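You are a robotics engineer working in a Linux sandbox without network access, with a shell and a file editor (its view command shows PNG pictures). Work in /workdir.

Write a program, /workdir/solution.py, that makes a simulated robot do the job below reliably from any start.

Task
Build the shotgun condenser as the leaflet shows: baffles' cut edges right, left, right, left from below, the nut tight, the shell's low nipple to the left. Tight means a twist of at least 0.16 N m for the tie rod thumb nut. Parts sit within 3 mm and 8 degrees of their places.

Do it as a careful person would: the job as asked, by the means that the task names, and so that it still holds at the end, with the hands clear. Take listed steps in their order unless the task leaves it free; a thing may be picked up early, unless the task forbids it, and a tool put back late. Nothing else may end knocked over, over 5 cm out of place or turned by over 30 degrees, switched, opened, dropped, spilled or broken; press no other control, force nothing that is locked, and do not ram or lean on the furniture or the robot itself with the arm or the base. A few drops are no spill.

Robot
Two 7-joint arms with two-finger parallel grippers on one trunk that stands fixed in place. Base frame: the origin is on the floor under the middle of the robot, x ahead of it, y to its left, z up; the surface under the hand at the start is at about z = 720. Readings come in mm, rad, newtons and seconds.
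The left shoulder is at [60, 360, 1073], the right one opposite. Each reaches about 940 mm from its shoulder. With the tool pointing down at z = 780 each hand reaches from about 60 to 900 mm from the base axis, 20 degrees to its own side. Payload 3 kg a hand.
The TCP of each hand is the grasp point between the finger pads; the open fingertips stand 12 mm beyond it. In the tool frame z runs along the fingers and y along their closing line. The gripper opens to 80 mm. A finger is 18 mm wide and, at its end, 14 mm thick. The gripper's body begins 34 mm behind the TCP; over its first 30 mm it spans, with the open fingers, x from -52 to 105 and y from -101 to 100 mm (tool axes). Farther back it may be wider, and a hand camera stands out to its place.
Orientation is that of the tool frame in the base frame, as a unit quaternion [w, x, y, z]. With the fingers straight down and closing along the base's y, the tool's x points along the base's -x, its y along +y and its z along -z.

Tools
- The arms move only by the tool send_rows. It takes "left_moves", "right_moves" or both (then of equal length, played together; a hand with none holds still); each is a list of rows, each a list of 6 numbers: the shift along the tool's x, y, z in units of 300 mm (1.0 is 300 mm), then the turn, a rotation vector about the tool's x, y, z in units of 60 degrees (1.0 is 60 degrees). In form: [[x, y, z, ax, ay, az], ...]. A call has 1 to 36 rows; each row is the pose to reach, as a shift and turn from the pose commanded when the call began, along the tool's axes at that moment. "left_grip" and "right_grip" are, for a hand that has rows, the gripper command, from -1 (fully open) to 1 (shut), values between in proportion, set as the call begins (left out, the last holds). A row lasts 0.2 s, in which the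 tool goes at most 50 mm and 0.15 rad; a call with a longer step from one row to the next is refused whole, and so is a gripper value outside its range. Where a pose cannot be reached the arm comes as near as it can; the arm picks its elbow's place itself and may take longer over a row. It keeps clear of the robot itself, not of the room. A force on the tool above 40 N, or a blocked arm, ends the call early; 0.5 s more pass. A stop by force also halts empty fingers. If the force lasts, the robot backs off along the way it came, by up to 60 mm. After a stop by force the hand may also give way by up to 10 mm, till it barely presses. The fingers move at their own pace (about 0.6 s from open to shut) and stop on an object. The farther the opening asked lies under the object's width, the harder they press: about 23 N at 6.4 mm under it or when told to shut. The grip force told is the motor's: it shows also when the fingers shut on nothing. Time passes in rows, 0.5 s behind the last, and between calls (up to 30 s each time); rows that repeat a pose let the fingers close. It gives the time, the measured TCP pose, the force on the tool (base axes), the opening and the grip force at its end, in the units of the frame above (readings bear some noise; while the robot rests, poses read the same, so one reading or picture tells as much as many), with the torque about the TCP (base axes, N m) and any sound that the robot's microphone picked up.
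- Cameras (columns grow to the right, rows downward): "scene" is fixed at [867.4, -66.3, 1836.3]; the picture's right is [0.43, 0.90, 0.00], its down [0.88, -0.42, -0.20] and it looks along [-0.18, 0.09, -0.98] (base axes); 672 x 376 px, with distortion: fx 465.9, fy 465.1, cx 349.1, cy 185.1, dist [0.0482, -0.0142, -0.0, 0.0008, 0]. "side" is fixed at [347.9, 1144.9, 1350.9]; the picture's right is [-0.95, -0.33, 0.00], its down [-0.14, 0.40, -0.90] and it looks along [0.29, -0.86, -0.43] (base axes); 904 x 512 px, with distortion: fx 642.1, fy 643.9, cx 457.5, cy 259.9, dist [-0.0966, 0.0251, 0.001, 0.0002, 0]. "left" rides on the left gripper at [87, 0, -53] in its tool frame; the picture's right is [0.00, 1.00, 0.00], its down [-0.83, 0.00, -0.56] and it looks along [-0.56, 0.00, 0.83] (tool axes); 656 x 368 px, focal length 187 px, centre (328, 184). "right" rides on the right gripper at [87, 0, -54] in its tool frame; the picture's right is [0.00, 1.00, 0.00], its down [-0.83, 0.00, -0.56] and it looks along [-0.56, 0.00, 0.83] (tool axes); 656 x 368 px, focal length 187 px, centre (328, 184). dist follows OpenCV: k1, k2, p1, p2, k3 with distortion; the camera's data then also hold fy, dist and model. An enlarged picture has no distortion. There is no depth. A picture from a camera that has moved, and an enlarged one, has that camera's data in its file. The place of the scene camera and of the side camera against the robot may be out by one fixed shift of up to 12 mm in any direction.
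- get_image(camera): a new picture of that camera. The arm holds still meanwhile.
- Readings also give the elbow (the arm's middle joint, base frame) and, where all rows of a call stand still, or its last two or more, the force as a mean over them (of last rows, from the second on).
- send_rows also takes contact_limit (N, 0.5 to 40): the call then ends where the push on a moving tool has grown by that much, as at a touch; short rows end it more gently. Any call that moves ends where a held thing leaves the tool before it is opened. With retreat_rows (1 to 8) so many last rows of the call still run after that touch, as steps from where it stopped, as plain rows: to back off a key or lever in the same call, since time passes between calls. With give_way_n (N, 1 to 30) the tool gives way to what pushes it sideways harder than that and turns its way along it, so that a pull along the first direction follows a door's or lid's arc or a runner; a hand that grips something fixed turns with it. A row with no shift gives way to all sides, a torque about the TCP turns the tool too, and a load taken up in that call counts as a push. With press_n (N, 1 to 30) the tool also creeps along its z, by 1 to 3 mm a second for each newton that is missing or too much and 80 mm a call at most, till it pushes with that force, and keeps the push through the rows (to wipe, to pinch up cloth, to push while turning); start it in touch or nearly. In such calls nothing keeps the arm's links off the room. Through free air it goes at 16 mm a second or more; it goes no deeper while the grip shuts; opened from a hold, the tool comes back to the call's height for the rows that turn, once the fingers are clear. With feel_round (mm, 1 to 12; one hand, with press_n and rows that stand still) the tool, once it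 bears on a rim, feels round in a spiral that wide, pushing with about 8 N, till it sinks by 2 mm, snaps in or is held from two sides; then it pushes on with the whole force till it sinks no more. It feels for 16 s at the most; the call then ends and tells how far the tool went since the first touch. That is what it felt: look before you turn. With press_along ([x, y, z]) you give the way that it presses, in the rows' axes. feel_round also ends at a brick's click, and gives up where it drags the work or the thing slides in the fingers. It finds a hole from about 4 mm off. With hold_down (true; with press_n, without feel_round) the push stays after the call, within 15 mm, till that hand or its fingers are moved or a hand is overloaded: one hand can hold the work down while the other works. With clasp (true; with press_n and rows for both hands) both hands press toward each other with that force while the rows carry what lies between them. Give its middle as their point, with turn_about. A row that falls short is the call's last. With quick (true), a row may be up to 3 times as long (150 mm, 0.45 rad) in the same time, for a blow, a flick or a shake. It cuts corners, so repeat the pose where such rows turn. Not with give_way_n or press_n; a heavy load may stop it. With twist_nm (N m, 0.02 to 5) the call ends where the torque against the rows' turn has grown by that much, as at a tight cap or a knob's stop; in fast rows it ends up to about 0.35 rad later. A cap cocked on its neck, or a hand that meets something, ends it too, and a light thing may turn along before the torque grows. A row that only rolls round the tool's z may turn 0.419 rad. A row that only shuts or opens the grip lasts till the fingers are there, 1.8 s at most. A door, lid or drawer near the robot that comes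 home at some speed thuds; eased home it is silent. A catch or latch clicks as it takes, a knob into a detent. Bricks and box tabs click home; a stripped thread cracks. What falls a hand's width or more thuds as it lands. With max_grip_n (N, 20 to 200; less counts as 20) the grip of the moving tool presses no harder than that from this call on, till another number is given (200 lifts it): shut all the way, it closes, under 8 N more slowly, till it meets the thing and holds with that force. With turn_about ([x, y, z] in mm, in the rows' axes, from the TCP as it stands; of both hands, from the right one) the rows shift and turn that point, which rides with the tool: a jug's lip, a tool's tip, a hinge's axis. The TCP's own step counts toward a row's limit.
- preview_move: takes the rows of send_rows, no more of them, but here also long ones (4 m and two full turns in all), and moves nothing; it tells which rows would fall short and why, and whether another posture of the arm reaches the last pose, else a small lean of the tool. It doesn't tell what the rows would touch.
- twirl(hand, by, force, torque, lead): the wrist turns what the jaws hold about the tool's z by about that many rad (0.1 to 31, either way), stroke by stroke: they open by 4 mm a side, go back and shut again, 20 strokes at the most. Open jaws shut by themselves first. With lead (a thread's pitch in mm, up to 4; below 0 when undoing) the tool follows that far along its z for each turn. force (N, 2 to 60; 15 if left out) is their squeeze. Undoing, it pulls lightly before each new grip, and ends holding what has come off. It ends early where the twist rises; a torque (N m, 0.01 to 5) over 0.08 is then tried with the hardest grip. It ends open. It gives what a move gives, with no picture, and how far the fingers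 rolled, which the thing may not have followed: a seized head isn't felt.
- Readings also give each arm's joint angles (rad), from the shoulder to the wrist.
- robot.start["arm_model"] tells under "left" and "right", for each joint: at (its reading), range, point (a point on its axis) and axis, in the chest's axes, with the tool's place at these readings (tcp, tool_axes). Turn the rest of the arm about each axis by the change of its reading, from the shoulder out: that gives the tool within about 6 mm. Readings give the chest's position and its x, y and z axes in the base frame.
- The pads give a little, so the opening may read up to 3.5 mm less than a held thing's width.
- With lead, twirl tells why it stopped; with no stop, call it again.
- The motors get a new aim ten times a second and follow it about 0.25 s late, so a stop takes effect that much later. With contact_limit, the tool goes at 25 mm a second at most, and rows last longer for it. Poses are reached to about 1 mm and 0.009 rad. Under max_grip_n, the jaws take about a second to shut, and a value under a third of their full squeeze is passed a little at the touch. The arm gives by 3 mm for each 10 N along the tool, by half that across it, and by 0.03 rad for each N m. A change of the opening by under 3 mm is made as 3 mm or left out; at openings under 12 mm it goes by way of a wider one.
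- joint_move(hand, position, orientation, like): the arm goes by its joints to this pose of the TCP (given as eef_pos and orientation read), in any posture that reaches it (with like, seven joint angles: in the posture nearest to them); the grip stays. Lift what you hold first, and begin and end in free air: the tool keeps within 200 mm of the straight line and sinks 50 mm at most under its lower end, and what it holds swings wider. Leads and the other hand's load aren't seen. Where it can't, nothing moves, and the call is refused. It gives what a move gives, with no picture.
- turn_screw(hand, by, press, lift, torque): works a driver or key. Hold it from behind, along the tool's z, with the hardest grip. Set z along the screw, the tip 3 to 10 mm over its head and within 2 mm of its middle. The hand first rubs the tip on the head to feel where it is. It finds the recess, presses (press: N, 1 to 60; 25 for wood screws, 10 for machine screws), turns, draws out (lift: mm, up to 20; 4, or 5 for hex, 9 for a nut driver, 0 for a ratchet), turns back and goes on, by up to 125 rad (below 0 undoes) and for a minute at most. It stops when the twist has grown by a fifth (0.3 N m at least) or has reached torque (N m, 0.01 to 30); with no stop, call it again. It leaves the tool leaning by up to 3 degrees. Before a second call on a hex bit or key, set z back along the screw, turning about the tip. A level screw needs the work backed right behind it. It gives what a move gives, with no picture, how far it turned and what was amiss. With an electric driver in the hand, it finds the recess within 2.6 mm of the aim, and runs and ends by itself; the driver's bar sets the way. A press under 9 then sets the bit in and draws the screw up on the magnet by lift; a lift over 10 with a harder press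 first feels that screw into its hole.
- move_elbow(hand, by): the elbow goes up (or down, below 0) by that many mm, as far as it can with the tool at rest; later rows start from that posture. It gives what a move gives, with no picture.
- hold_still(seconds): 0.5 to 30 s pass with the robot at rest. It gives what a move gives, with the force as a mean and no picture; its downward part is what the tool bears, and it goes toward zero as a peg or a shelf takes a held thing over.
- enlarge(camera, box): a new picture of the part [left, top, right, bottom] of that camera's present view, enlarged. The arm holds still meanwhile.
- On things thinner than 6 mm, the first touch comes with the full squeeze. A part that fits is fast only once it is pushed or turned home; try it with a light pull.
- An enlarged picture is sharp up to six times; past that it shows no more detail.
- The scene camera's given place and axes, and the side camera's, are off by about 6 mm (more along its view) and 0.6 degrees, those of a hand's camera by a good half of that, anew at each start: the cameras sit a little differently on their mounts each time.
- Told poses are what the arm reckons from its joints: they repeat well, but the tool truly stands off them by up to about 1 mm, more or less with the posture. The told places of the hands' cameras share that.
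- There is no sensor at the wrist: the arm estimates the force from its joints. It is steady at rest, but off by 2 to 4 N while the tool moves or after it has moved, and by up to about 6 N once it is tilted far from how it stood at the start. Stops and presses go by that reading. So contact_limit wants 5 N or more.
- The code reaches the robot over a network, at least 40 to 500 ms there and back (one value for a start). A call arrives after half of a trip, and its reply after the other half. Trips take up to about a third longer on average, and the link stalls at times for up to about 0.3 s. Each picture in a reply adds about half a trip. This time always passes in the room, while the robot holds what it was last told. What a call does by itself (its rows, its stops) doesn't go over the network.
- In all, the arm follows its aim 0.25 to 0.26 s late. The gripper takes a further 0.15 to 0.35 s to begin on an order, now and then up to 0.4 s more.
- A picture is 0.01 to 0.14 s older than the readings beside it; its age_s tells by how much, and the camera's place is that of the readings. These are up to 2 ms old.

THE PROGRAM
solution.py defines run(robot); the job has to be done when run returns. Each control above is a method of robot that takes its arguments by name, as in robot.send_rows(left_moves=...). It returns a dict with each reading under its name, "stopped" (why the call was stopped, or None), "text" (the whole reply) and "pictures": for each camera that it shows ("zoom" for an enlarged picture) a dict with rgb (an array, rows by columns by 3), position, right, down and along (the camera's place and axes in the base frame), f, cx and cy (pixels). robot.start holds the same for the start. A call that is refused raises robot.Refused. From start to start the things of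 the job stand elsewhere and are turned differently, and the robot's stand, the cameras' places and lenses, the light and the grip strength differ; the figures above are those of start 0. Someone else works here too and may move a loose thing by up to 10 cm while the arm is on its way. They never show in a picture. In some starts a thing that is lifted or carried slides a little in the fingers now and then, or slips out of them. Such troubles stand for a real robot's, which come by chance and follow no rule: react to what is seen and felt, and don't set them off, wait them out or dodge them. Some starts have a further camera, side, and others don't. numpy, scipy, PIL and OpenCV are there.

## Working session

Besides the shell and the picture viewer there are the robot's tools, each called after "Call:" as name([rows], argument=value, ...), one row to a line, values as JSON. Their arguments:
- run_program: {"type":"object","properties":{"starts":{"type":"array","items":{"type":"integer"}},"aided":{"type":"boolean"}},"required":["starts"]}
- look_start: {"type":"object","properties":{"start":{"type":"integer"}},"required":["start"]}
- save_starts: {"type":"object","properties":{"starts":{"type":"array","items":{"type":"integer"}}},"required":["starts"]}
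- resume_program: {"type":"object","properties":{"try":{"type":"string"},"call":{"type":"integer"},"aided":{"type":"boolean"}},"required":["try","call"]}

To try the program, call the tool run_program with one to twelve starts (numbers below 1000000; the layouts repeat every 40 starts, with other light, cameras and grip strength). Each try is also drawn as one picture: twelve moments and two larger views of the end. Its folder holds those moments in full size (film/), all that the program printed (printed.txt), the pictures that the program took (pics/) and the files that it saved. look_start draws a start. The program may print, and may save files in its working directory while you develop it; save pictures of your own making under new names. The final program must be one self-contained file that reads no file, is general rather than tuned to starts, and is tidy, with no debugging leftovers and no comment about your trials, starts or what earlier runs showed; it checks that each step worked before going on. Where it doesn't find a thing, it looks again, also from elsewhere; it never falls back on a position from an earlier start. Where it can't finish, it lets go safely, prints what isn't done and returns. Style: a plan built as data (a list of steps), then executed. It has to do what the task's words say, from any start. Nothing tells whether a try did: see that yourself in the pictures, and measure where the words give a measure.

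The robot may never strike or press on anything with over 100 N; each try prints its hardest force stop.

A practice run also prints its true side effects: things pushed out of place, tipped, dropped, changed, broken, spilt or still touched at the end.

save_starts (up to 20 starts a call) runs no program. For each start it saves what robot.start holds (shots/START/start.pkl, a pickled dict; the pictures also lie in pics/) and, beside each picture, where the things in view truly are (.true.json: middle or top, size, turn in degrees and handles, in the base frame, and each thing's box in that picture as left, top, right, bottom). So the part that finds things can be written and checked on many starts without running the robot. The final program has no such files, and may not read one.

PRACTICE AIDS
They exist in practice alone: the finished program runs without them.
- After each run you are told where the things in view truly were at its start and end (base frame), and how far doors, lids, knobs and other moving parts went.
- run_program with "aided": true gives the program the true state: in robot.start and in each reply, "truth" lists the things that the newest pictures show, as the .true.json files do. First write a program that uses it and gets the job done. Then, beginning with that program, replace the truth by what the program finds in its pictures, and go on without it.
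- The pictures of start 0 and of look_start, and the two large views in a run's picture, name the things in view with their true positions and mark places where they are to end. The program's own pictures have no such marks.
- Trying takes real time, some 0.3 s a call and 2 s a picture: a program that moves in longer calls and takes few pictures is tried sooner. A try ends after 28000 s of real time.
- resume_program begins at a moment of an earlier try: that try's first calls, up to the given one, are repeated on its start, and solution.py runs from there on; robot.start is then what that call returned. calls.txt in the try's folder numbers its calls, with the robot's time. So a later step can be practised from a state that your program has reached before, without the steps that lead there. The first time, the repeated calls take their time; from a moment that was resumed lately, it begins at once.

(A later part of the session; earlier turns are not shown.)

```bash
cd /workdir && cat src/60_bench.py src/70_work.py
```

```text
# ---------------------------------------------------------------- the bench: looking and moving about

OTHER_SIDE = {"left": "right", "right": "left"}
PARKING = {"left": (380, 450, 1050), "right": (380, -450, 1050)}
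FIRST_LOOKOUTS = [(560, -150, 1060), (480, 50, 1060), (660, -300, 1060)]
AREAS = {"left": ((-25, 215), (175, 300)), "right": ((45, -275), (255, 215))}
VANTAGES = [(0, 0, 300), (30, 150, 260), (-40, -150, 260)]
SURE = 0.55


def corners(middle, half, heights=(TABLE_Z, 30)):
    return np.array(list(itertools.product(*zip(np.subtract(middle, half), np.add(middle, half)), heights)), float)


def around(points, margin):
    return np.concatenate([points + margin * way for way in (X, Y, Z, -X, -Y, -Z)])


class Bench:
    """What is known of the parts, and the hand that is at work."""

    def __init__(self, robot):
        self.robot = robot
        self.hands = {side: Hand(robot, side) for side in SHOULDERS}
        self.hand = None
        self.loose, self.built = [], []
        self.carry = None
        self.lost_at = {}

    @property
    def top(self):
        return max([ROD_TIP_Z] + [part.cloud[:, 2].max() for part in self.built])

    def room(self, without=None):
        return with_parts(GROUND, [part for part in self.loose + self.built if part is not without])

    def known(self, kind):
        return [part for part in self.loose if part.kind is kind]

    def look(self, points, without=None, tiles=1):
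        return self.hand.look(points, self.room(without).solids, tiles)

    def overhead(self, tool):
        load = (self.carry.part.kind, self.carry.hold) if self.carry else ()
        return overhead(tool, self.top, *load)

    def ascent(self):
        """Poses that take the hand straight up, gently at first, till it passes over everything."""
        start = self.hand.pose
        end = self.overhead(start)
        return [raised(start, h) for h in (2, 5, 10, 18, 30) if start[2, 3] + h < end[2, 3]] + [end]

    def travel(self, pose, opening=None):
        """Goes up, over everything, and straight down to the pose."""
        hand = self.hand
        if np.linalg.norm((pose - hand.pose)[:2, 3]) < 25 and apart(hand.pose, pose)[1] < 10:
            return hand.move(pose, opening=opening)
        ascent, arrival = self.ascent(), self.overhead(pose)
        halfway = (hand.coordinates(ascent[-1]) + hand.coordinates(arrival)) / 2
        halfway = self.overhead(shift(*halfway[:3]) @ tool_turn(*halfway[3:]))
        return hand.move(*ascent, halfway, arrival, pose, opening=opening)

    def within_reach(self, pose):
        """The pose, drawn toward the shoulder as far as it has to be."""
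        inward = unit((self.hand.shoulder - pose[:3, 3]) * (1, 1, 0))
        while self.hand.reach_left(pose) < 10:
            pose = shift(*10 * inward) @ pose
        return pose

    def park(self):
        self.travel(inverse(self.hand.station) @ shift(*PARKING[self.hand.side]) @ DOWN, FULL_OPENING)

    def use(self, side):
        """Makes this the hand at work, with the other one out of the way."""
        if self.hand is not self.hands[side]:
            self.hand = self.hands[OTHER_SIDE[side]]
            self.park()
            self.hand = self.hands[side]
        if not self.hand.calibrated:
            self.calibrate()

    def find_base(self):
        """Finds the base roughly, and sets the station's frame there."""
        hand = self.hand
        for lookout in FIRST_LOOKOUTS:
            self.travel(inverse(hand.station) @ shift(*lookout) @ DOWN, FULL_OPENING)
            middle = hand.pose[:2, 3] + (120, 90)
            view = hand.look(corners(middle, (260, 260)), Solids([]))
            poses = [shift(*middle + step) for step in itertools.product((-120, 0, 120), repeat=2)]
            score, pose = search([view], BASE, poses, grid(2.5, 60, 60), 2.5, most_points=120)[0]
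            note("base", score, show(hand.station @ pose))  #dev
            if score > 0.5:
                return hand.set_station(hand.station @ pose)
        raise Mishap("the base is not to be seen")

    def calibrate(self):
        """Looks at the base from several sides, to learn where it is and how the camera sits."""
        hand, other = self.hand, self.hands[OTHER_SIDE[self.hand.side]]
        if not other.calibrated:
            self.find_base()
        heading, views = hand.heading(np.zeros(3)), []
        for yaw, pitch, back in ((65, 0, 60), (0, -30, 130), (-65, 0, 60), (0, 25, 50)):
            position = apply(turn(Z, heading), (-back - abs(yaw) / 5, -yaw / 2.5, 200))
            self.travel(self.within_reach(shift(*position) @ tool_turn(heading + yaw, pitch)), FULL_OPENING)
            views.append(hand.look(corners((0, 0), (65, 95)), with_parts(Shape(), self.built).solids))
        pose, mount = calibrate(views, np.eye(4))
        note("calibrated", hand.side, show(hand.station @ pose), show(mount), quality(views, BASE, pose))  #dev
        if quality(views, BASE, pose) < SURE:
            raise Mishap("the pictures of the base do not agree")
        hand.set_station(hand.station @ pose)
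        hand.mount, hand.calibrated = mount, True
        if not other.calibrated:
            other.set_station(hand.station)

    def confirm(self, part):
        """Looks closely at a part that is thought to lie somewhere; corrects its pose if it is there."""
        view = self.look(around(part.cloud, 12), without=part)
        score, seen = settled(view, part)
        note("confirm", part.kind.name, score, show(part.pose), "->", show(seen.pose))  #dev
        if score < SURE:
            return False
        part.pose = spun(view, seen).pose
        return True

    def is_new(self, part):
        return with_parts(BASE, self.loose + self.built).solids.distance(part.middle[None]) > 0.5

    def scan(self, kind, wanted, area, vantage):
        """Looks over an area, from a vantage, till the wanted number of parts of a kind is known."""
        middle, half = np.array(area, float)
        if self.hand is None or abs(middle[1]) > 150:
            self.use("left" if middle[1] > 0 else "right")
        self.travel(self.within_reach(shift(middle[0] - half[0] + 150, middle[1]) @ shift(*vantage) @ DOWN),
                    FULL_OPENING)
        for home in kind.homes:
            part = Part(kind, home)
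            if (abs(part.middle[:2] - middle) < half).all() and self.is_new(part) and self.confirm(part):
                self.loose.append(part)
        if len(self.known(kind)) >= wanted:
            return
        cells, size = pieces(middle, half, np.multiply(kind.tolerance, (75, 125)))
        views = [self.look(corners(cell, size + 5 + kind.height / 3)) for cell in cells]
        for tilts in (list(kind.attitudes)[:1], list(kind.attitudes)[1:]):
            found = []
            for view, cell in zip(views, cells):
                view.blockers += with_parts(Shape(), self.known(kind)).solids
                found += leads(view, kind, cell, size, tilts)
            found = [match for match in sorted(found, key=lambda match: -match[0]) if match[0] > 0.4]
            note("leads", kind.name, tilts, [(round(a, 2), p.middle.round().astype(int).tolist()) for a, p in found[:8]])  #dev
            for _, part in found[:wanted + 3]:
                if self.is_new(part) and self.confirm(part) and self.is_new(part):
                    self.loose.append(part)
                    if len(self.known(kind)) >= wanted:
                        return

    def find(self, kind, wanted, side):
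        """Looks for parts of a kind from more and more places; the later ones only if none is known."""
        places = [(AREAS[side], vantage) for vantage in VANTAGES]
        if kind in self.lost_at:
            area = self.lost_at.pop(kind)[:2], (150, 150)
            near = [(area, vantage) for vantage in VANTAGES]
            places = near[:2] + places[:1] + near[2:] + places[1:]
        places += [(AREAS[OTHER_SIDE[side]], vantage) for vantage in VANTAGES]
        for k, (area, vantage) in enumerate(places):
            if len(self.known(kind)) >= (wanted if k < 3 else 1):
                return
            self.scan(kind, wanted, area, vantage)
        if not self.known(kind):
            raise Mishap(f"no {kind.name} is to be seen")
# ---------------------------------------------------------------- taking parts and putting them on

LOOK_HEIGHT, HOVER, TOUCH, PUSH = 45.0, 7.0, 8.0, 12.0
COLLAR = Shape.circle(42, 20, 12)[0]
STANDS = [(-125, y) for y in (-120, 120, 0, -230, 230)] + [(30, -140), (45, 135)]


class Work(Bench):
    def stands(self, kind, without=None):
        """Free places on the mat where a part can be stood up, to be taken anew."""
        room = self.room(without)
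        free = [place for place in STANDS if room.solids.near((*place, 40), 200).distance(
            apply(shift(*place, 5), kind.shape.cloud * (1.6, 1.6, 0) + Z)) > 5.5]
        return [Target(shift(*place), 0.0, (-2.5,), final=False) for place in free[:3]]

    def choose(self, step, parts):
        """The handiest of the parts and the way to carry it: straight to its seat, or else to a stand."""
        for targets in ([step.target], self.stands(step.kind)):
            least, best = np.inf, None
            for side, extra in ((step.side, 0), (OTHER_SIDE[step.side], 45)):
                chooser = Chooser(self.hands[side], step.kind, targets, self.room(), self.top)
                for part in parts:
                    others = with_parts(Shape(), [other for other in self.loose if other is not part])
                    bonus = 15 * (others.solids.distance(part.cloud) < 25)
                    cost, carry = chooser.carry(part, self.room(part), least - extra + bonus)
                    if carry:
                        least, best = cost + extra - bonus, (part, carry)
            if best:
                note("choose", least, best[1].hand.side, show(best[0].pose), "pick", tool_angles(best[1].pick), "hold", show(best[1].hold), "drop", tool_angles(best[1].drop.tool), best[1].drop.pose[2, 3], best[1].drop.target.final, best[1].opening)  #dev
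                return best
        raise Mishap(f"no hold on a {step.kind.name} is to be had")

    def take(self, step):
        """Picks up a part for the step, after a last look at it."""
        part, carry = self.choose(step, self.known(step.kind))
        while True:
            self.use(carry.hand.side)
            self.travel(raised(carry.pick, LOOK_HEIGHT), carry.opening)
            before = part.pose
            if not self.confirm(part):
                self.loose.remove(part)
                self.lost_at[step.kind] = part.middle
                raise Mishap(f"the {step.kind.name} is no longer where it was")
            if np.less(apart(before, part.pose), (2, 3)).all():
                carry.part.pose = part.pose @ inverse(before) @ carry.part.pose
                break
            part, carry = self.choose(step, [part])
            if carry.hand is self.hand and np.less(apart(raised(carry.pick, LOOK_HEIGHT), self.hand.pose), (25, 10)).all():
                break
        hand = self.hand
        flat = step.kind.height < 4 and GROUND.solids.distance(apply(carry.pick, finger_shape(0).cloud)) < 2
        heights = (LOOK_HEIGHT - 5, 4, 3, 2, 1, 0, -1, -2, -3, -4) if flat else (LOOK_HEIGHT - 5, 4, 0)
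        if hand.move(*[raised(carry.pick, h) for h in heights], opening=carry.opening, feel=TOUCH):
            if apart(hand.pose, carry.pick)[0] > 3:
                raise Mishap("the fingers met something on their way down")
        hand.grip(0)
        carry.hold = shift(z=(hand.pose - carry.pick)[2, 3] * flat) @ carry.hold
        note("gap", hand.gap, hand.reply[hand.side + "_finger_force"])  #dev
        if not -3.6 < hand.gap - step.kind.width < 1.5:
            hand.grip(carry.opening)
            raise Mishap("the fingers did not close on the part")
        self.loose.remove(part)
        self.carry = carry

    @property
    def held(self):
        return Part(self.carry.part.kind, self.hand.pose @ inverse(self.carry.hold))

    def observe(self):
        """Sees the held part and the base in one picture; corrects the hold and gives the base's pose."""
        carry = self.carry
        for margin in (5, 40):
            view = self.look(np.concatenate([around(self.held.cloud, margin), COLLAR]), tiles=3)
            score, seen = in_fingers(view, self.held, self.hand.pose)
            LOG[-1]["extra"].update(held=(seen.kind.name, seen.pose), prior=self.held.pose)  #dev
            if score > 0.4:
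                carry.hold = inverse(seen.pose) @ self.hand.pose
                return self.base_pose(view, seen) if carry.drop.target.final else np.eye(4)
        raise Mishap("the part is not to be seen in the fingers")

    def base_pose(self, view, part):
        """Where the base stands against the hand in this posture."""
        blockers = view.blockers
        view.blockers = with_parts(Shape(), self.loose + self.built + [part]).solids + self.hand.fingers
        pose = refine([view], BASE, np.eye(4), (0.7, 0.7, 0.5, 0.07, 0.07, 0.15), shift(z=PLUG_Z), 2.0)
        note("base", quality([view], BASE, pose), (apply(pose, 140 * Z) - 140 * Z), rotation_of(pose))  #dev
        LOG[-1]["extra"]["assembly"] = pose  #dev
        view.blockers = blockers
        return pose

    def replan(self, *choices):
        """Chooses anew how to let go, for the hold as it now is, from the first list of targets that allows it."""
        for targets in choices:
            drop = Chooser(self.hand, self.held.kind, targets, self.room(), self.top).drop(self.carry.hold)[1]
            if drop:
                note("replan", tool_angles(drop.tool), show(drop.pose), drop.target.final)  #dev
                self.carry.drop = drop
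                return self.travel(self.overhead(drop.tool))
        raise Mishap("the part cannot be set down as it is held")

    def align(self, targets):
        """Brings the held part squarely over its place; gives the tool's pose for letting go."""
        carry = self.carry
        self.travel(self.overhead(carry.drop.pose @ carry.hold))
        for _ in range(7):
            base, drop, held = self.observe(), carry.drop, self.held
            if np.greater(apart(drop.hold, carry.hold), (3, 4)).any():
                self.replan(targets, self.stands(held.kind))
                continue
            hover = raised(base @ drop.pose, drop.target.entry + HOVER - drop.pose[2, 3])
            offset = (held.pose - hover)[:3, 3]
            note("miss", offset, rotation_of(held.pose @ inverse(hover)))  #dev
            if np.hypot(*offset[:2]) < 1.5 and -3 < offset[2] < 10 and apart(held.pose, hover)[1] < 1.5:
                return base @ drop.pose @ carry.hold
            self.hand.move(raised(hover @ carry.hold, max(offset[2], 6)), hover @ carry.hold, step=30)
        raise Mishap("the part does not keep still over its place")

    def lower(self, targets):
        """Lowers the held part onto its place, as far as it goes; gives the part as it is then seen."""
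        release = self.align(targets)
        target, height = self.carry.drop.target, self.carry.drop.pose[2, 3]
        heights = np.arange(target.entry + HOVER - 2, height, -2.0)
        self.hand.move(*[raised(release, h - height) for h in heights], release, step=5, feel=PUSH)
        note("lowered", self.hand.pose[2, 3] - release[2, 3], self.hand.reply[self.hand.side + "_force"])  #dev
        base = self.observe()
        part = Part(self.held.kind, inverse(base) @ self.held.pose)
        offset = (part.pose - target.at(max(height, target.seat[2, 3]), 0))[:3, 3]
        note("before release", offset, rotation_of(part.pose @ inverse(self.carry.drop.pose)))  #dev
        if np.hypot(*offset[:2]) > 2.5 or offset[2] > target.slack or part.tilt > 7:
            raise Mishap("the part has not gone on")
        return part

    def let_go(self, part):
        """Opens the fingers and rises; tells whether the part has come to its seat."""
        hand, target, kind = self.hand, self.carry.drop.target, part.kind
        hand.grip(kind.width + RELEASE_GAP)
        self.carry = None
        hand.move(*[raised(hand.pose, h) for h in (3, 8, 16, 25)])
        spin = bearing((inverse(target.seat) @ part.pose)[:2, 0])
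        if target.final and kind.period:
            spin = kind.period * round(spin / kind.period)
        part.pose = target.seat @ turn(Z, spin)
        if not target.final:
            self.loose.append(part)
            return False
        self.check_seat(part, target)
        self.built.append(part)
        return True

    def seen_on_rod(self, part, target):
        """Where on its way down to its seat the part is seen, as (evidence, pose)."""
        shape, seat_z = part.kind.shape, part.pose[2, 3]
        column = np.concatenate([part.cloud, part.cloud + (max(target.releases) - seat_z) * Z])
        view = self.look(np.concatenate([around(column, 5), COLLAR]), tiles=3)
        base = self.base_pose(view, part)
        poses = [base @ raised(part.pose, h) for h in np.arange(-3, target.entry - seat_z)]
        best = search([view], shape, poses, np.zeros((1, 3)), 0.6, most_points=999)[0][1]
        fits = [refine([view], shape, pose, (0.4, 0.4, 1.5, 1.5, 1.5, 3), reach=1.5) for pose in (base @ part.pose, best)]
        scores = [quality([view], shape, fit) for fit in fits]
        note("seat", *[f"{s:.2f}{show(inverse(base @ part.pose) @ f)}" for s, f in zip(scores, fits)])  #dev
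        k = int(scores[1] > scores[0] + 0.15)
        LOG[-1]["extra"].update(held=(part.kind.name, fits[k]), prior=base @ part.pose)  #dev
        return scores[k], inverse(base) @ fits[k]

    def check_seat(self, part, target):
        """Looks, from more sides if need be, whether the part has come to its seat."""
        above = self.overhead(shift(z=ROD_TIP_Z) @ tool_turn(90 * round(tool_angles(self.hand.pose)[0] / 90)))
        others = [turn(Z, swing) @ above for swing in (90, -90, 180, 0)]
        for pose in [None] + [pose for pose in others if self.hand.reaches(pose)][:2]:
            if pose is not None:
                self.travel(pose)
            score, seen = self.seen_on_rod(part, target)
            if score > 0.45 and np.less(apart(seen, part.pose), (2.2, 5)).all():
                return
        note("SEAT FAILED")  #dev

    def set_aside(self):
        """Lets go of what is held, on a free place of the mat."""
        stands = self.stands(self.held.kind)
        try:
            self.replan(stands)
            self.let_go(self.lower(stands))
        except Mishap:
            self.recover()
        if self.carry:
            spot = shift(*(stands[0].seat[:3, 3] - self.held.middle) * (1, 1, 0)) @ self.hand.pose
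            lowest = min(self.held.cloud[:, 2].min(), apply(spot, hand_shape(40).cloud)[:, 2].min())
            self.travel(raised(spot, 15 - lowest))
            self.hand.move(raised(spot, -lowest - 3), step=3, feel=TOUCH)
            self.hand.grip(self.held.kind.width + 2 * RELEASE_GAP)
            self.carry = None

    def recover(self):
        """Takes the hand up out of trouble, and notes a part that has got away."""
        hand = self.hand
        if self.carry:
            hand.grip(0)
            if hand.gap < self.carry.part.kind.width / 2:
                self.lost_at[self.carry.part.kind] = hand.pose[:3, 3]
                self.carry = None
        hand.move(*self.ascent())
```

```bash
cd /workdir && cat src/80_plan.py src/dev_log.py build.py dev.py; ls src; ls
```

```text
# ---------------------------------------------------------------- the plan

@dataclass(eq=False)
class Step:
    name: str
    action: str
    side: str
    kind: Kind = None
    target: Target = None


def build_plan():
    """The leaflet's steps, in its order."""
    tube_top = SEAT_Z + TUBE_LENGTH
    square = (0, 90, 180, 270)
    plan = [Step("look over the right side", "survey", "right"), Step("look over the left side", "survey", "left")]
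    for k, hole in enumerate(HOLES, 1):
        target = Target(shift(*hole, SEAT_Z), PLUG_Z, (SEAT_Z - 2.5, SEAT_Z + 3, SEAT_Z + 6))
        plan.append(Step(f"tube {k}", "fit", "left", TUBE, target))
    height = PLUG_Z
    for k, cut in enumerate(("right", "left", "right", "left", None), 1):
        target = Target(shift(z=height), ROD_TIP_Z, (ROD_TIP_Z - 11, ROD_TIP_Z - 8, ROD_TIP_Z - 6), yaws=square)
        plan.append(Step(f"spacer {k}", "fit", "left", SPACER, target))
        height += SPACER_HEIGHT
        if cut:
            seat = shift(z=height) @ turn(Z, 0 if cut == "left" else 180)
            target = Target(seat, ROD_TIP_Z, (tube_top - 14, tube_top - 9))
            plan.append(Step(f"baffle {k}, cut edge {cut}", "fit", "left", BAFFLE, target))
            height += BAFFLE_THICKNESS
    plan.append(Step("tube sheet", "fit", "right", SHEET, Target(shift(z=height), ROD_TIP_Z, (height - 2.5,))))
    height += SHEET_THICKNESS
    plan.append(Step("thumb nut", "screw_on", "right", NUT, Target(shift(z=height), ROD_TIP_Z, (ROD_TIP_Z - 7,), 3, slack=8)))
    plan.append(Step("shell", "fit", "right", SHELL, Target(shift(z=SEAT_Z), ROD_TIP_Z - 9, (SEAT_Z - 2.5,), 30)))
    height = SEAT_Z + SHELL_LENGTH
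    plan.append(Step("cone", "fit", "right", CONE, Target(shift(z=height - CONE_OVERLAP), ROD_TIP_Z, (height - CONE_OVERLAP - 2.5,), 30)))
    return plan


CONE_OVERLAP = 15.8
ATTEMPTS = 5


class Job(Work):
    def __init__(self, robot, plan):
        super().__init__(robot)
        self.to_do = list(plan)

    def needed(self, kind):
        return sum(step.kind is kind for step in self.to_do)

    def survey(self, step):
        self.use(step.side)
        kinds = {later.kind for later in self.to_do if later.kind and later.side == step.side}
        for kind in sorted(kinds, key=lambda kind: (-len(kind.homes), -kind.height)):
            self.scan(kind, self.needed(kind), AREAS[step.side], VANTAGES[0])
        return True

    def fetch(self, step):
        if self.carry is None:
            if step.kind in self.lost_at or not self.known(step.kind):
                self.find(step.kind, self.needed(step.kind), step.side)
            self.take(step)

    def fit(self, step):
        self.fetch(step)
        return self.let_go(self.lower([step.target]))

    def screw_on(self, step):
        self.fetch(step)
        hand = self.hand
        part = self.lower([step.target])
        for _ in range(5):
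            reply = self.robot.twirl(hand=hand.side, by=31, force=15, torque=0.25, lead=0.8)
            hand.follow(reply)
            note("twirl", show(hand.pose), hand.gap, [l for l in reply["text"].splitlines() if not l.startswith(("left_", "right_", "chest", "clock"))])  #dev
            if reply["stopped"]:
                break
        nut_test(self)  #dev
        return self.let_go(part)

    def perform(self, step):
        for _ in range(ATTEMPTS):
            try:
                if getattr(self, step.action)(step):
                    return True
            except Mishap as mishap:
                print(f"{step.name}: {mishap}")
                note("MISHAP", mishap)  #dev
                self.recover()
        return False


def run(robot):
    robot = Spy(robot)  #dev
    job = Job(robot, build_plan())
    while job.to_do:
        note("STEP", job.to_do[0].name); TAG[0] = job.to_do[0].name; save_state(job)  #dev
        if not job.perform(job.to_do[0]):
            break
        job.to_do.pop(0)
    if job.carry:
        job.set_aside()
    job.park()
    print("Not done: " + ", ".join(step.name for step in job.to_do) if job.to_do else "Done.")
import pickle, time
np.set_printoptions(precision=2, suppress=True, linewidth=170)
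LOG = []; NOTES = open("notes.txt", "w"); TAG = [""]; CLOCK = [0.0]; CALLS = [0]
def note(*a):
    print("%6.1f c%d p%d" % (CLOCK[0], CALLS[0], len(LOG) - 1), *[round(float(x), 2) if isinstance(x, (float, np.floating)) else '[' + ' '.join('%.2f' % y for y in x) + ']' if isinstance(x, np.ndarray) else x for x in a], file=NOTES, flush=True)
def show(p): return '[' + ' '.join('%.1f' % x for x in np.r_[p[:3, 3], rotation_of(p)]) + ']'
_look = Hand.look
def _logged(self, points, blockers, *a, **k):
    v = _look(self, points, blockers, *a, **k)
    LOG.append(dict(tag=TAG[0], side=self.side, station=self.station, mount=self.mount, pose=self.pose, gap=self.gap, blockers=v.blockers.members, extra={}, count=len(self.tiles)))
    if len(self.tiles) > 1 and apart(told_pose(self.tiles[0]), told_pose(self.tiles[-1]))[0] > 0.45: note('TILES', self.tiles[0]['cy'] - self.tiles[1]['cy'], apart(told_pose(self.tiles[0]), told_pose(self.tiles[-1])))
    pickle.dump(LOG, open("log.pkl", "wb"))
    return v
Hand.look = _logged
class Spy:
    def __init__(s, r): s.r = r; s.start = r.start; s.Refused = r.Refused
    def __getattr__(s, n):
        f = getattr(s.r, n)
        def g(**k):
            r = f(**k); CALLS[0] += 1; CLOCK[0] = r.get("clock") or CLOCK[0]
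            if r.get("stopped"): note("STOP", n, r["stopped"][:70])
            return r
        return g

STATES = {}
T0 = time.time()
def save_state(job):
    note("wall", time.time() - T0, "cpu", time.process_time())
    STATES[CALLS[0]] = dict(step=job.to_do[0].name, side=job.hand and job.hand.side, loose=[(p.kind.name, p.pose) for p in job.loose], built=[(p.kind.name, p.pose) for p in job.built],
        hands={k: dict(station=h.station, mount=h.mount, calibrated=h.calibrated, camera_in_tool=h.camera_in_tool) for k, h in job.hands.items()})
    pickle.dump(STATES, open("states.pkl", "wb")); pickle.dump(LOG, open("log.pkl", "wb"))

def nut_test(job):
    h = job.hand; out = []
    def steps(name, angles):
        y0 = tool_angles(h.measured)[0]; rec = []
        for a in angles:
            r = job.robot.send_rows(**{h.side + "_moves": [[0, 0, 0, 0, 0, a / 60]]}); h.follow(r)
            rec.append("%.0f:%.2f" % (wrap(y0 - tool_angles(h.measured)[0]), r[h.side + "_moment"][2]))
            extra = [l for l in r["text"].splitlines() if not l.startswith(("left_", "right_", "chest", "clock"))]
            if extra: rec.append(str(extra))
        note("NUT", name, h.gap, h.reply[h.side + "_finger_force"], " ".join(rec))
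    steps("open+", [1.5] * 3)
    h.grip(0)
    steps("shut+", [0] + [1] * 6 + [2] * 4 + [5] * 3)
    h.grip(34); steps("open-", [-1.5] * 3); h.grip(0)
    steps("shut-", [0] + [-1] * 6 + [-2] * 4 + [-5] * 3 + [-15] * 2)
    r = job.robot.send_rows(**{h.side + "_moves": [[0, 0, 0, 0, 0, k * 1.5 / 60] for k in range(1, 37)]}, twist_nm=0.25); y0 = tool_angles(h.measured)[0]; h.follow(r)
    note("NUT twist_nm", wrap(y0 - tool_angles(h.measured)[0]), r[h.side + "_moment"], r["stopped"])
import sys,glob,re
parts=sorted(glob.glob('src/[0-9]*.py'))
text='\n'.join(open(p).read().rstrip('\n')+'\n\n' for p in parts).rstrip('\n')+'\n'
if sys.argv[1:]==['final']:
    text=''.join(l for l in text.splitlines(True) if not l.rstrip().endswith('#dev'))
else:
    for n in ['dev_log']+sys.argv[1:]: text+='\n'+open(f'src/{n}.py').read()
open('solution.py','w').write(text); compile(text,'solution.py','exec'); print(len(text.splitlines()),'lines')
import glob,json,pickle,time,sys
import numpy as np, cv2
from montage import montage
exec(''.join(open(p).read()+'\n' for p in sorted(glob.glob('src/[0-9]*.py'))))
np.set_printoptions(precision=2,suppress=True,linewidth=170)
def show(p): return np.r_[p[:3, 3], rotation_of(p)].round(1)
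def note(*a): pass
class Run:
    def __init__(s,d):
        s.d=d if d.startswith('runs') else sorted(glob.glob(f'runs/*_start{d}'))[-1]
        s.log=pickle.load(open(s.d+'/log.pkl','rb')); s.files=sorted(glob.glob(s.d+'/pics/*_zoom.png'),key=lambda f:int(f.split('/')[-1].split('_')[0]))
    def span(s,k):
        a=sum(l.get('count',1) for l in s.log[:k]); return s.files[a:a+s.log[k].get('count',1)]
    def pic(s,k):
        F=s.span(k); p=json.load(open(F[-1][:-3]+'json')); p['cy']=json.load(open(F[0][:-3]+'json'))['cy']; p['rgb']=s.img(k)[:,:,::-1].copy(); return p
    def view(s,k):
        l=s.log[k]; return View(s.pic(k),l['station'],l['mount'],Solids(l['blockers']))
    def img(s,k): return pieced([cv2.imread(f) for f in s.span(k)]).clip(0,255).astype(np.uint8)
def overlay(im,v,shape,pose,col=(255,0,0),k=1):
    for p in v.outline(shape,pose)[1]:
        if abs(p).max()<4000: cv2.circle(im,(int((p[0]+.5)*k*8-4),int((p[1]+.5)*k*8-4)),7,col,-1,cv2.LINE_AA,3)
    return im
10_geometry.py
20_kit.py
30_vision.py
35_finding.py
40_hand.py
50_holds.py
60_bench.py
70_work.py
80_plan.py
base0.py
dev_log.py
exp_survey.py
bak
build.py
cam5.npy
dev.py
dims.py
g1.py
g2.py
g3.py
g4.py
geo.py
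montage.py
ov.py
pics
runs
shots
show.py
solution.py
src
start0
t1.py
t2.py
t3.py
t4.py
t5.py
t6.py
t7.py
t8.py
t9.py
tr.py
v
x5.npy
```

View /workdir/start0/pics/000_scene.png

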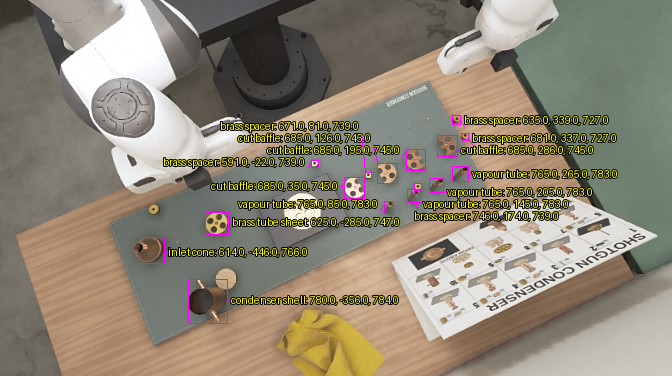

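```bash
cd /workdir && cat t4.py t8.py t9.py ov.py tr.py; ls runs; ls v | head -50
```

```text
from dev import *
import dev
from tr import truth
class R: pass
rob=R(); rob.start=pickle.load(open('shots/1/start.pkl','rb'))
dev.note=lambda *a:None
def job(B,upto):
    J=Job(rob,build_plan())
    for h in J.hands.values(): h.set_station(shift(*B,732))
    for s in J.to_do:
        if s.name==upto: return J,s
        if s.kind: J.built.append(Part(s.kind,s.target.seat))
def lying(kind,x,y,yaw,z=-12,tilt=90):
    p=turn(Z,yaw-90)@turn(Y,tilt)@shift(*-kind.middle); p=raised(p,z-apply(p,kind.shape.cloud)[:,2].min()); return Part(kind,shift(x,y)@p)
def test(B,name,part,others=()):
    J,s=job(B,name); J.loose=[part,*others]; t=time.time()
    try:
        p,c=J.choose(s,[part]); r=(c.hand.side,'pick',tool_angles(c.pick).round().tolist(),'hold',round(angle_between(c.hold[:3,2],-Z)),c.hold[:3,3].round().tolist(),'drop',tool_angles(c.drop.tool).round().tolist(),c.drop.pose[:3,3].round().tolist(),c.drop.target.final)
    except Mishap as m: r=(str(m),)
    print(B,name,part.middle.round().tolist(),*r,round(time.time()-t,1))
if __name__=='__main__':
    for B,x,y,yaw in(((635,-45),238,-224,92),((685,-95),232,-225,108),((585,-95),231,-302,85),((735,-95),235,-250,90),((785,5),235,-250,90)):
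        test(B,'shell',lying(SHELL,x,y,yaw))
    for B,x,y in(((635,-45),25,436),((635,-45),-71,429),((735,55),75,429),((735,-95),-6,441),((785,5),75,429)):
        test(B,'spacer 5',lying(SPACER,x,y,0))
    for B in((635,-45),(785,5)):
        for yaw in(0,90): test(B,'tube 2',lying(TUBE,-100,200,yaw,0))
    test((735,-95),'cone',lying(CONE,153,-308,90,-12,16))
    test((735,-95),'cone',lying(CONE,-50,-308,90,0,109))
    test((635,-45),'baffle 2, cut edge left',lying(BAFFLE,-50,100,30,0,0))
    test((635,-45),'tube sheet',lying(SHEET,-100,-100,30,0,0))
    test((635,-45),'thumb nut',lying(NUT,-100,-100,30,0,90))
    test((635,-45),'thumb nut',lying(NUT,-100,-100,30,0,180))
from dev import *
from multiprocessing import Pool
def tops_shape():
    s=Shape()
    for h in HOLES: s.ring(5.85,0,shift(*h)).ring(5.35,0,shift(*h))
    return s
TOPS=tops_shape()
def tw(r,k):
    v=r.view(k); e=r.log[k]['extra']; base=e['assembly']
    h=[Part(KINDS[e['held'][0]],e['held'][1])] if 'held' in e else []
    v.blockers=with_parts(Shape(),h).solids+finger_shape(round(r.log[k]['gap'])).solids.at(r.log[k]['pose'])
    ps=[base@shift(z=139)@turn(Z,a) for a in np.arange(-16,16.1,1.5)]
    p=search([v],TOPS,ps,grid(0.5,2.5,2.5),0.5,most_points=999)[0][1]
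    p=refine([v],TOPS,p,(1,1,0.05,0,0,2),reach=0.8)
    d=inverse(base)@p
    return rotation_of(d)[2], quality([v],TOPS,p)
KINDS={k.name:k for k in (TUBE,SPACER,BAFFLE,SHEET,NUT,SHELL,CONE)}
def one(s):
    r=Run(s); out=[s+':']; last=''
    for k,l in enumerate(r.log):
        if 'assembly' in l['extra'] and l['tag'].split()[0] in ('spacer','baffle','thumb') or l['tag']=='tube sheet' and 'assembly' in l['extra']:
            a,q=tw(r,k)
            t=l['tag'][0]+l['tag'][7:8]
            if t!=last: out.append('|'+t); last=t
            out.append('%.0f'%a if q>0.3 else '.')
    return ' '.join(out)
if __name__=='__main__':
    for l in Pool(2).imap(one,sys.argv[1:]): print(l)
from dev import *
from multiprocessing import Pool
KINDS={k.name:k for k in (TUBE,SPACER,BAFFLE,SHEET,NUT,SHELL,CONE)}
def one(s):
    r=Run(s); out=[]; qs={}; good=None
    for k,l in enumerate(r.log):
        e=l['extra']
        if 'held' not in e or l['gap']>KINDS[e['held'][0]].width+3: continue
        kind=KINDS[e['held'][0]]; v=r.view(k)
        prior=e['prior']
        if good and good[0]==l['tag'] and good[2]==k-1: prior=l['pose']@good[1]
        q,p=in_fingers(v,Part(kind,prior),l['pose'])
        if q>0.45: good=(l['tag'],inverse(l['pose'])@p.pose,k)
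        d=inverse(l['pose'])@p.pose@inverse(prior)@l['pose']
        ap=apart(p.pose,prior)
        qs.setdefault(kind.name,[]).append(q)
        if q<0.55 or ap[0]>2.5 or ap[1]>2.5 and kind.period or abs(rotation_of(d)[1])>1.5: out.append(f"{s} p{k} {l['tag'][:9]} q={q:.2f} {show(d)}")
    out.append(s+' '+str({k:(len(v),round(min(v),2)) for k,v in qs.items()}))
    return '\n'.join(out)
if __name__=='__main__':
    for l in Pool(2).imap(one,sys.argv[1:]): print(l,flush=True)
from dev import *
KINDS={k.name:k for k in (TUBE,SPACER,BAFFLE,SHEET,NUT,SHELL,CONE)}
def sheet(r,ks,cols=2,k=1.25,crop=None,draw=True):
    ims=[]
    for i in ks:
        v=r.view(i); im=cv2.resize(r.img(i),None,fx=k,fy=k,interpolation=cv2.INTER_CUBIC if k>1 else cv2.INTER_AREA); e=r.log[i]['extra']
        if draw and 'prior' in e: overlay(im,v,KINDS[e['held'][0]].shape,e['prior'],(0,255,0),k)
        if draw and 'held' in e: overlay(im,v,KINDS[e['held'][0]].shape,e['held'][1],(0,0,255),k)
        if draw and 'assembly' in e:
            v.blockers=None; overlay(im,v,BASE,e['assembly'],(255,0,0),k)
        if crop: im=im[:,int(crop[0]*k):int(crop[1]*k)]
        ims.append(im)
    montage(ims,cols,'v/a.png',labels=[f"{i} {r.log[i]['tag']}" for i in ks])
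if __name__=='__main__':
    a=sys.argv; sheet(Run(a[1]),eval(a[2]),int(a[3]) if len(a)>3 else 2,float(a[4]) if len(a)>4 else 1.25,eval(a[5]) if len(a)>5 else None, len(a)<7)
import json,glob,pickle
def truth(s):
    seen={}
    for f in glob.glob(f'/workdir/shots/{s}/pics/*.true.json'):
        for t in json.load(open(f))['things']:
            seen[(t['name'],tuple(t['centre']))]=t
    return [seen[k] for k in sorted(seen)]
003_start1
004_start1
005_start1
006_start1
007_start1
008_start1
009_start16
009_start19
009_start23
009_start4
010_start2
010_start3
011_start0
011_start2
011_start3
012_start0
012_start1
012_start10
012_start16
012_start17
012_start19
012_start21
012_start23
012_start4
012_start5
012_start6
012_start7
a.png
b.png
```

```bash
cd /workdir && for s in 1 4 10; do echo == $s; grep -v -e TILES -e ' base ' -e wall runs/012_start$s/notes.txt | awk '/STEP spacer 5/,/STEP tube sheet/' | cut -c1-260; grep -v -e TILES -e ' base ' -e wall runs/012_start$s/notes.txt | awk '/STEP shell/,/STEP cone/' | cut -c1-260; done; for s in 16 19; do echo == $s; tail -5 runs/012_start$s/notes.txt | cut -c1-250; tail -3 runs/012_start$s/printed.txt | cut -c1-300; done
```

```text
== 1
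 560.9 c445 p142 STEP spacer 5
 560.9 c445 p142 choose 99.46 left [24.4 428.8 -5.0 -67.4 70.5 67.4] pick [87.48 -45.00 -0.00] hold [-10.6 0.0 12.8 0.0 135.0 -0.0] drop [-0.00 45.00 -0.00] 145.5 True 26.4
 573.3 c448 p143 confirm spacer 0.77 [24.4 428.8 -5.0 -67.4 70.5 67.4] -> [23.5 429.2 -5.0 -67.5 70.4 67.5]
 577.5 c450 p143 gap 14.0 19.9
 583.6 c454 p144 fits 0.75[0.2 0.7 0.4 -0.1 -0.0 0.5] 0.79[-1.0 0.6 0.6 0.1 -5.1 0.6] 0.62[0.9 0.7 -0.5 -0.0 -4.8 0.4]
 583.6 c454 p144 replan [0.00 39.86 -0.37] [0.0 0.0 143.5 0.0 0.0 -0.5] True
 586.1 c458 p145 fits 0.84[0.1 0.0 -0.1 -0.0 0.0 0.2] 0.85[0.3 0.0 -0.2 -0.0 0.0 0.2] 0.85[4.9 0.8 -2.9 0.1 0.6 -0.6]
 586.1 c458 p145 miss [0.15 -0.08 28.81] [-0.23 -0.14 -0.16]
 588.8 c462 p146 fits 0.79[0.0 0.1 -0.0 0.0 0.0 -0.3] 0.79[0.1 0.1 -0.1 0.0 -0.0 -0.4] 0.81[-0.2 0.0 0.2 0.0 0.1 -0.2]
 588.8 c462 p146 miss [-0.10 -0.01 -0.12] [-0.07 0.24 0.07]
 592.6 c463 p146 lowered -0.0 [0.5, -0.4, -0.2]
 592.6 c466 p147 fits 0.76[0.0 -0.0 -0.0 0.0 0.0 -0.3] 0.76[-0.1 -0.1 0.1 -0.0 0.1 -0.1] 0.74[1.5 0.0 -2.0 0.0 -8.4 1.7]
 592.6 c466 p147 before release [0.60 -0.09 -0.48] [0.02 -0.07 0.28]
 597.1 c471 p148 seat 0.73[-0.0 0.2 -0.3 -0.2 -0.2 0.0] 0.73[0.0 0.2 -0.3 -0.2 -0.2 -0.0]
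 597.1 c471 p148 STEP tube sheet
 873.3 c557 p158 STEP shell
 873.3 c557 p158 choose 65.22 right [188.9 -225.9 15.0 -21.7 87.9 -18.4] pick [-177.87 -45.00 0.00] hold [-2.6 1.2 97.8 30.1 132.2 -12.5] drop [45.00 45.00 0.00] -2.5 False 66.4
 881.7 c559 p159 confirm shell 0.73 [188.9 -225.9 15.0 -21.7 87.9 -18.4] -> [187.2 -227.1 15.7 -21.3 88.0 -18.8]
 881.7 c559 p159 choose 65.2 right [187.2 -227.1 15.7 -21.7 87.9 -19.3] pick [-178.40 -45.00 -0.00] hold [-2.5 1.2 97.8 30.7 132.1 -12.7] drop [45.00 45.00 0.00] -2.5 False 66.4
 888.9 c561 p159 gap 54.0 20.6
 896.5 c563 p160 fits 0.02[-0.0 0.1 0.0 0.1 -0.1 -0.8] 0.09[-2.3 0.4 2.2 0.0 1.3 -0.8] 0.43[-0.4 -0.9 10.7 0.1 -9.2 0.1]
 896.5 c563 p160 replan [45.00 35.76 0.01] [-125.0 120.0 -2.5 0.0 0.0 71.0] False
 898.8 c565 p161 fits 0.43[-0.1 -0.0 -0.0 0.0 -0.1 -0.0] 0.45[-0.7 0.0 -2.3 -0.0 0.8 0.5] 0.50[-3.7 -0.4 -1.9 0.0 4.4 1.7]
 898.8 c565 p161 replan [45.00 40.19 -1.04] [-125.0 120.0 -2.5 0.0 0.0 69.6] False
 900.5 c567 p162 fits 0.49[-0.0 -0.1 -0.1 -0.0 -0.0 0.1] 0.57[2.6 1.0 -4.5 0.0 -2.6 -0.8] 0.57[2.8 0.9 -4.5 0.0 -2.8 -0.7]
 900.5 c567 p162 replan [45.00 37.55 -0.52] [-125.0 120.0 -2.5 0.0 0.0 70.2] False
 902.4 c569 p163 fits 0.59[-0.0 0.1 -0.0 0.0 0.0 -0.1] 0.61[1.4 0.8 -2.0 0.0 -1.3 -0.8] 0.62[1.5 0.7 -2.0 0.0 -1.4 -0.8]
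 902.4 c569 p163 miss [0.59 -0.57 161.00] [-0.08 -0.05 0.14]
 905.1 c571 p164 fits 0.54[0.1 0.0 -0.3 0.0 -0.0 -0.1] 0.56[2.3 0.7 -1.4 0.0 -2.2 -0.9] 0.73[0.9 0.5 -3.0 0.0 -0.9 -0.4]
 905.1 c571 p164 replan [45.00 36.65 -0.22] [-125.0 120.0 -2.5 0.0 0.0 70.6] False
 907.4 c573 p165 fits 0.65[0.2 0.2 0.7 0.0 -0.2 -0.4] 0.63[0.6 0.2 1.0 0.0 -0.6 -0.4] 0.63[0.4 0.3 1.3 0.0 -0.4 -0.5]
 907.4 c573 p165 miss [-0.22 1.70 160.20] [0.02 -0.49 0.06]
 910.1 c575 p166 fits 0.73[-0.3 -0.2 -0.6 -0.0 0.2 0.3] 0.73[-0.3 -0.2 -0.6 -0.0 0.2 0.4] 0.73[-0.3 -0.2 -0.5 -0.1 0.2 0.3]
 910.1 c575 p166 miss [-0.28 -1.80 0.94] [-0.13 0.40 -0.26]
 911.9 c576 p166 MISHAP the part does not keep still over its place
 915.9 c580 p167 fits 0.64[0.2 0.2 0.7 0.0 -0.1 -0.4] 0.61[0.6 0.2 1.0 0.0 -0.6 -0.4] 0.56[-0.9 -0.6 3.4 0.0 0.8 0.5]
 915.9 c580 p167 miss [1.09 0.67 159.94] [-0.03 -0.41 0.42]
 918.6 c582 p168 fits 0.72[-0.3 -0.1 -0.6 -0.0 0.1 0.2] 0.71[-0.2 -0.2 -0.7 -0.0 0.0 0.3] 0.71[-0.3 -0.2 -0.6 -0.1 0.1 0.2]
 918.6 c582 p168 miss [-1.46 -0.35 1.29] [0.09 0.49 -0.28]
 920.4 c584 p169 fits 0.69[0.1 -0.0 0.0 -0.0 0.1 0.1] 0.69[0.1 -0.0 0.0 -0.0 0.1 0.1] 0.69[0.1 -0.0 0.1 -0.0 0.2 0.1]
 920.4 c584 p169 miss [-0.09 -0.59 -0.37] [-0.08 -0.09 0.13]
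 922.7 c585 p169 lowered 2.01 [0.7, -0.5, 2.8]
 922.7 c586 p170 fits 0.76[-0.2 0.0 -0.0 0.0 -0.2 -0.1] 0.76[-0.2 0.0 -0.1 0.0 -0.4 -0.1] 0.41[-1.1 0.2 -3.2 -0.0 -7.5 -1.0]
 922.7 c586 p170 before release [0.71 0.22 -0.38] [0.04 -0.24 0.26]
 926.8 c588 p170 choose 11.49 right [-125.0 120.0 0.0 0.0 0.0 70.8] pick [55.85 -0.00 0.00] hold [0.0 0.0 99.0 23.5 178.5 0.0] drop [-15.00 -0.00 0.00] 33.5 True 66.4
 933.0 c590 p171 confirm shell 0.77 [-125.0 120.0 0.0 0.0 0.0 70.8] -> [-125.6 119.7 -0.5 -0.0 -0.0 70.8]
 938.8 c592 p171 gap 54.4 20.2
 943.3 c596 p172 fits 0.89[0.1 0.3 -0.1 0.0 0.1 -0.0] 0.89[0.1 0.3 -0.1 0.0 0.1 -0.0] 0.89[0.1 0.3 -0.1 0.0 0.1 -0.1]
 943.3 c596 p172 miss [-0.98 0.95 17.67] [-0.05 0.14 0.09]
 945.8 c600 p173 fits 0.87[0.1 0.0 -0.0 -0.0 0.0 0.0] 0.88[0.0 0.0 -0.0 -0.0 0.0 0.0] 0.87[0.0 0.0 -0.0 -0.0 0.0 -0.0]
 945.8 c600 p173 miss [-0.10 0.13 0.64] [-0.05 0.14 -0.05]
 960.1 c602 p173 lowered 2.3 [-1.9, 0.6, 3.6]
 960.1 c605 p174 fits 0.77[0.4 0.1 -0.1 0.1 0.4 -0.0] 0.77[0.4 0.1 -0.1 0.1 0.4 -0.0] 0.77[0.4 0.1 -0.1 0.1 0.4 -0.1]
 960.1 c605 p174 before release [0.35 0.22 0.23] [0.09 0.08 -0.04]
 964.5 c609 p175 seat 0.80[0.3 -0.1 -0.3 -0.0 0.1 -0.3] 0.80[0.3 -0.1 -0.3 -0.0 0.1 -0.3]
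 964.5 c609 p175 STEP cone
== 4
== 10
 473.4 c360 p110 STEP spacer 5
 473.4 c360 p110 choose 8.75 left [-97.3 -24.2 -0.0 -0.0 -0.0 0.0] pick [-15.00 0.00 -0.00] hold [0.0 0.0 17.0 23.5 178.5 0.0] drop [0.00 -0.00 0.00] 140.5 True 26.4
 480.0 c362 p111 confirm spacer 0.91 [-97.3 -24.2 -0.0 -0.0 -0.0 0.0] -> [-98.1 -25.1 -0.2 0.0 -0.0 0.0]
 484.4 c364 p111 gap 14.6 22.6
 487.7 c368 p112 fits 0.84[0.0 0.8 0.7 -0.2 -0.1 -0.0] 0.85[0.0 0.8 0.7 -0.2 -0.1 -0.0] 0.64[-7.0 0.3 10.0 -0.6 42.2 1.2]
 487.7 c368 p112 miss [-0.13 1.79 7.11] [0.18 -0.05 -0.01]
 490.2 c372 p113 fits 0.83[0.0 0.0 0.1 -0.0 -0.0 -0.0] 0.83[0.0 0.0 0.1 -0.0 -0.0 -0.0] 0.83[-0.0 0.0 0.1 -0.0 -0.0 -0.0]
 490.2 c372 p113 miss [0.03 -0.10 -0.13] [-0.22 0.26 0.06]
 494.2 c373 p113 lowered 0.0 [0.2, -0.6, 1.5]
 494.2 c376 p114 fits 0.82[0.0 -0.0 -0.1 0.1 0.0 0.0] 0.82[0.0 -0.0 -0.1 0.1 0.0 0.0] 0.82[0.0 -0.0 -0.1 0.1 0.0 0.0]
 494.2 c376 p114 before release [0.21 -0.31 -0.39] [0.07 -0.03 0.09]
 498.8 c381 p115 seat 0.80[-0.2 0.2 -0.5 -0.2 -0.6 -0.0] 0.80[-0.1 0.2 -0.6 -0.2 -0.6 -0.0]
 498.8 c381 p115 STEP tube sheet
 763.0 c463 p124 STEP shell
 763.0 c463 p124 choose 65.35 right [283.3 -306.6 14.9 113.8 -30.2 -115.7] pick [175.72 -45.00 -0.00] hold [-2.6 1.2 97.8 29.8 132.3 -12.4] drop [45.00 45.00 -0.00] -2.5 False 66.4
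 774.5 c466 p125 confirm shell 0.69 [283.3 -306.6 14.9 113.8 -30.2 -115.7] -> [282.2 -307.4 15.2 113.9 -31.0 -116.2]
 780.2 c468 p125 gap 54.0 23.1
 788.5 c470 p126 fits 0.22[0.1 0.2 -0.1 0.1 0.1 -1.8] 0.24[1.6 0.5 3.9 0.0 -1.6 -1.1] 0.53[0.9 -0.2 6.2 0.0 -5.9 -0.2]
 788.5 c470 p126 replan [45.00 39.09 0.15] [-125.0 120.0 -2.5 0.0 0.0 70.5] False
 791.1 c472 p127 fits 0.54[-0.0 -0.1 -0.1 -0.0 0.0 0.2] 0.59[-0.5 0.6 -4.7 -0.0 1.1 0.4] 0.59[-0.5 0.6 -4.7 0.0 1.1 0.4]
 791.1 c472 p127 replan [45.00 40.15 -0.10] [-125.0 120.0 -2.5 0.0 0.0 70.3] False
 793.0 c474 p128 fits 0.61[0.0 -0.0 0.0 -0.0 -0.0 0.0] 0.61[0.1 -0.0 0.0 -0.0 -0.1 0.0] 0.61[0.0 -0.0 0.1 0.0 -0.0 0.0]
 793.0 c474 p128 miss [-1.29 -0.78 161.41] [0.06 0.52 -0.15]
 795.9 c476 p129 fits 0.52[0.1 0.0 0.2 0.0 -0.0 -0.1] 0.54[0.7 -0.0 0.5 0.0 -0.6 -0.0] 0.64[-1.2 -0.1 -0.7 -0.0 1.0 0.2]
 795.9 c476 p129 miss [0.88 0.38 0.76] [-0.39 0.63 -0.31]
 798.4 c477 p129 lowered 2.02 [2.0, 3.2, 4.6]
 798.4 c478 p130 fits 0.74[-0.1 0.0 -0.1 0.0 -0.2 -0.1] 0.72[-0.0 0.1 -0.3 0.0 -0.6 -0.3] 0.50[-5.7 0.1 1.6 -0.0 -2.5 -0.1]
 798.4 c478 p130 before release [0.50 0.37 -0.26] [0.17 -0.40 0.03]
 803.0 c480 p130 choose 11.39 right [-125.0 120.0 0.0 0.0 0.0 70.3] pick [55.30 -0.00 0.00] hold [0.0 0.0 99.0 23.5 178.5 0.0] drop [-15.00 -0.00 0.00] 33.5 True 66.4
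 809.1 c482 p131 confirm shell 0.7 [-125.0 120.0 0.0 0.0 0.0 70.3] -> [-125.4 119.7 -0.4 0.0 -0.0 70.3]
 814.8 c484 p131 gap 54.3 23.3
 819.3 c488 p132 fits 0.88[-1.4 0.3 -0.1 0.3 -0.5 -0.0] 0.89[-1.4 0.3 -0.1 0.3 -0.5 -0.0] 0.89[-1.5 0.3 -0.0 0.3 -0.5 -0.2]
 819.3 c488 p132 miss [0.52 -1.42 18.54] [-0.47 -0.23 0.08]
 822.0 c492 p133 fits 0.88[-0.0 0.0 -0.0 0.0 0.0 0.0] 0.88[-0.0 0.0 -0.0 0.0 0.0 0.0] 0.87[-0.0 0.0 -0.0 0.0 0.0 -0.1]
 822.0 c492 p133 miss [-0.36 0.45 0.08] [-0.20 0.19 -0.30]
 836.7 c494 p133 lowered 0.0 [0.2, 1.1, 5.1]
 836.7 c497 p134 fits 0.88[-0.2 -0.1 0.1 -0.1 0.2 0.0] 0.88[-0.2 -0.1 0.1 -0.1 0.2 -0.0] 0.88[-0.2 -0.1 0.1 -0.1 0.2 0.1]
 836.7 c497 p134 before release [0.66 0.23 -0.34] [0.28 0.05 0.12]
 841.5 c501 p135 seat 0.77[0.2 0.2 -0.6 0.0 0.0 0.3] 0.77[0.2 0.2 -0.6 0.0 0.0 0.3]
 841.5 c501 p135 STEP cone
== 16
  67.6 c58 p39 STEP tube 1
  67.6 c58 p39 wall 166.47 cpu 27.01
  67.6 c58 p39 choose 32.48 left [79.9 360.3 -0.1 -0.0 -0.0 0.0] pick [60.00 -16.00 -0.00] hold [0.6 1.0 100.8 82.9 -143.5 11.6] drop [-150.00 -16.00 -0.00] 33.5 True 24.7
  86.7 c60 p40 confirm tube 0.81 [79.9 360.3 -0.1 -0.0 -0.0 0.0] -> [79.1 360.2 -0.0 -0.0 -0.0 -0.0]
  90.7 c62 p40 gap 12.2 27.1
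Refused: row 1 steps farther than a row can; nothing moved
== 19
  62.0 c58 p39 STEP tube 1
  62.0 c58 p39 wall 158.13 cpu 19.03
  62.0 c58 p39 choose 32.48 left [80.1 360.3 -0.1 -0.0 -0.0 -0.0] pick [60.00 -16.00 -0.00] hold [0.6 1.0 100.8 82.9 -143.5 11.6] drop [-150.00 -16.00 -0.00] 33.5 True 24.7
  83.1 c60 p40 confirm tube 0.79 [80.1 360.3 -0.1 -0.0 -0.0 -0.0] -> [78.3 360.1 0.1 -0.0 -0.0 0.0]
  87.6 c62 p40 gap 12.1 37.0
Refused: row 1 steps farther than a row can; nothing moved
```

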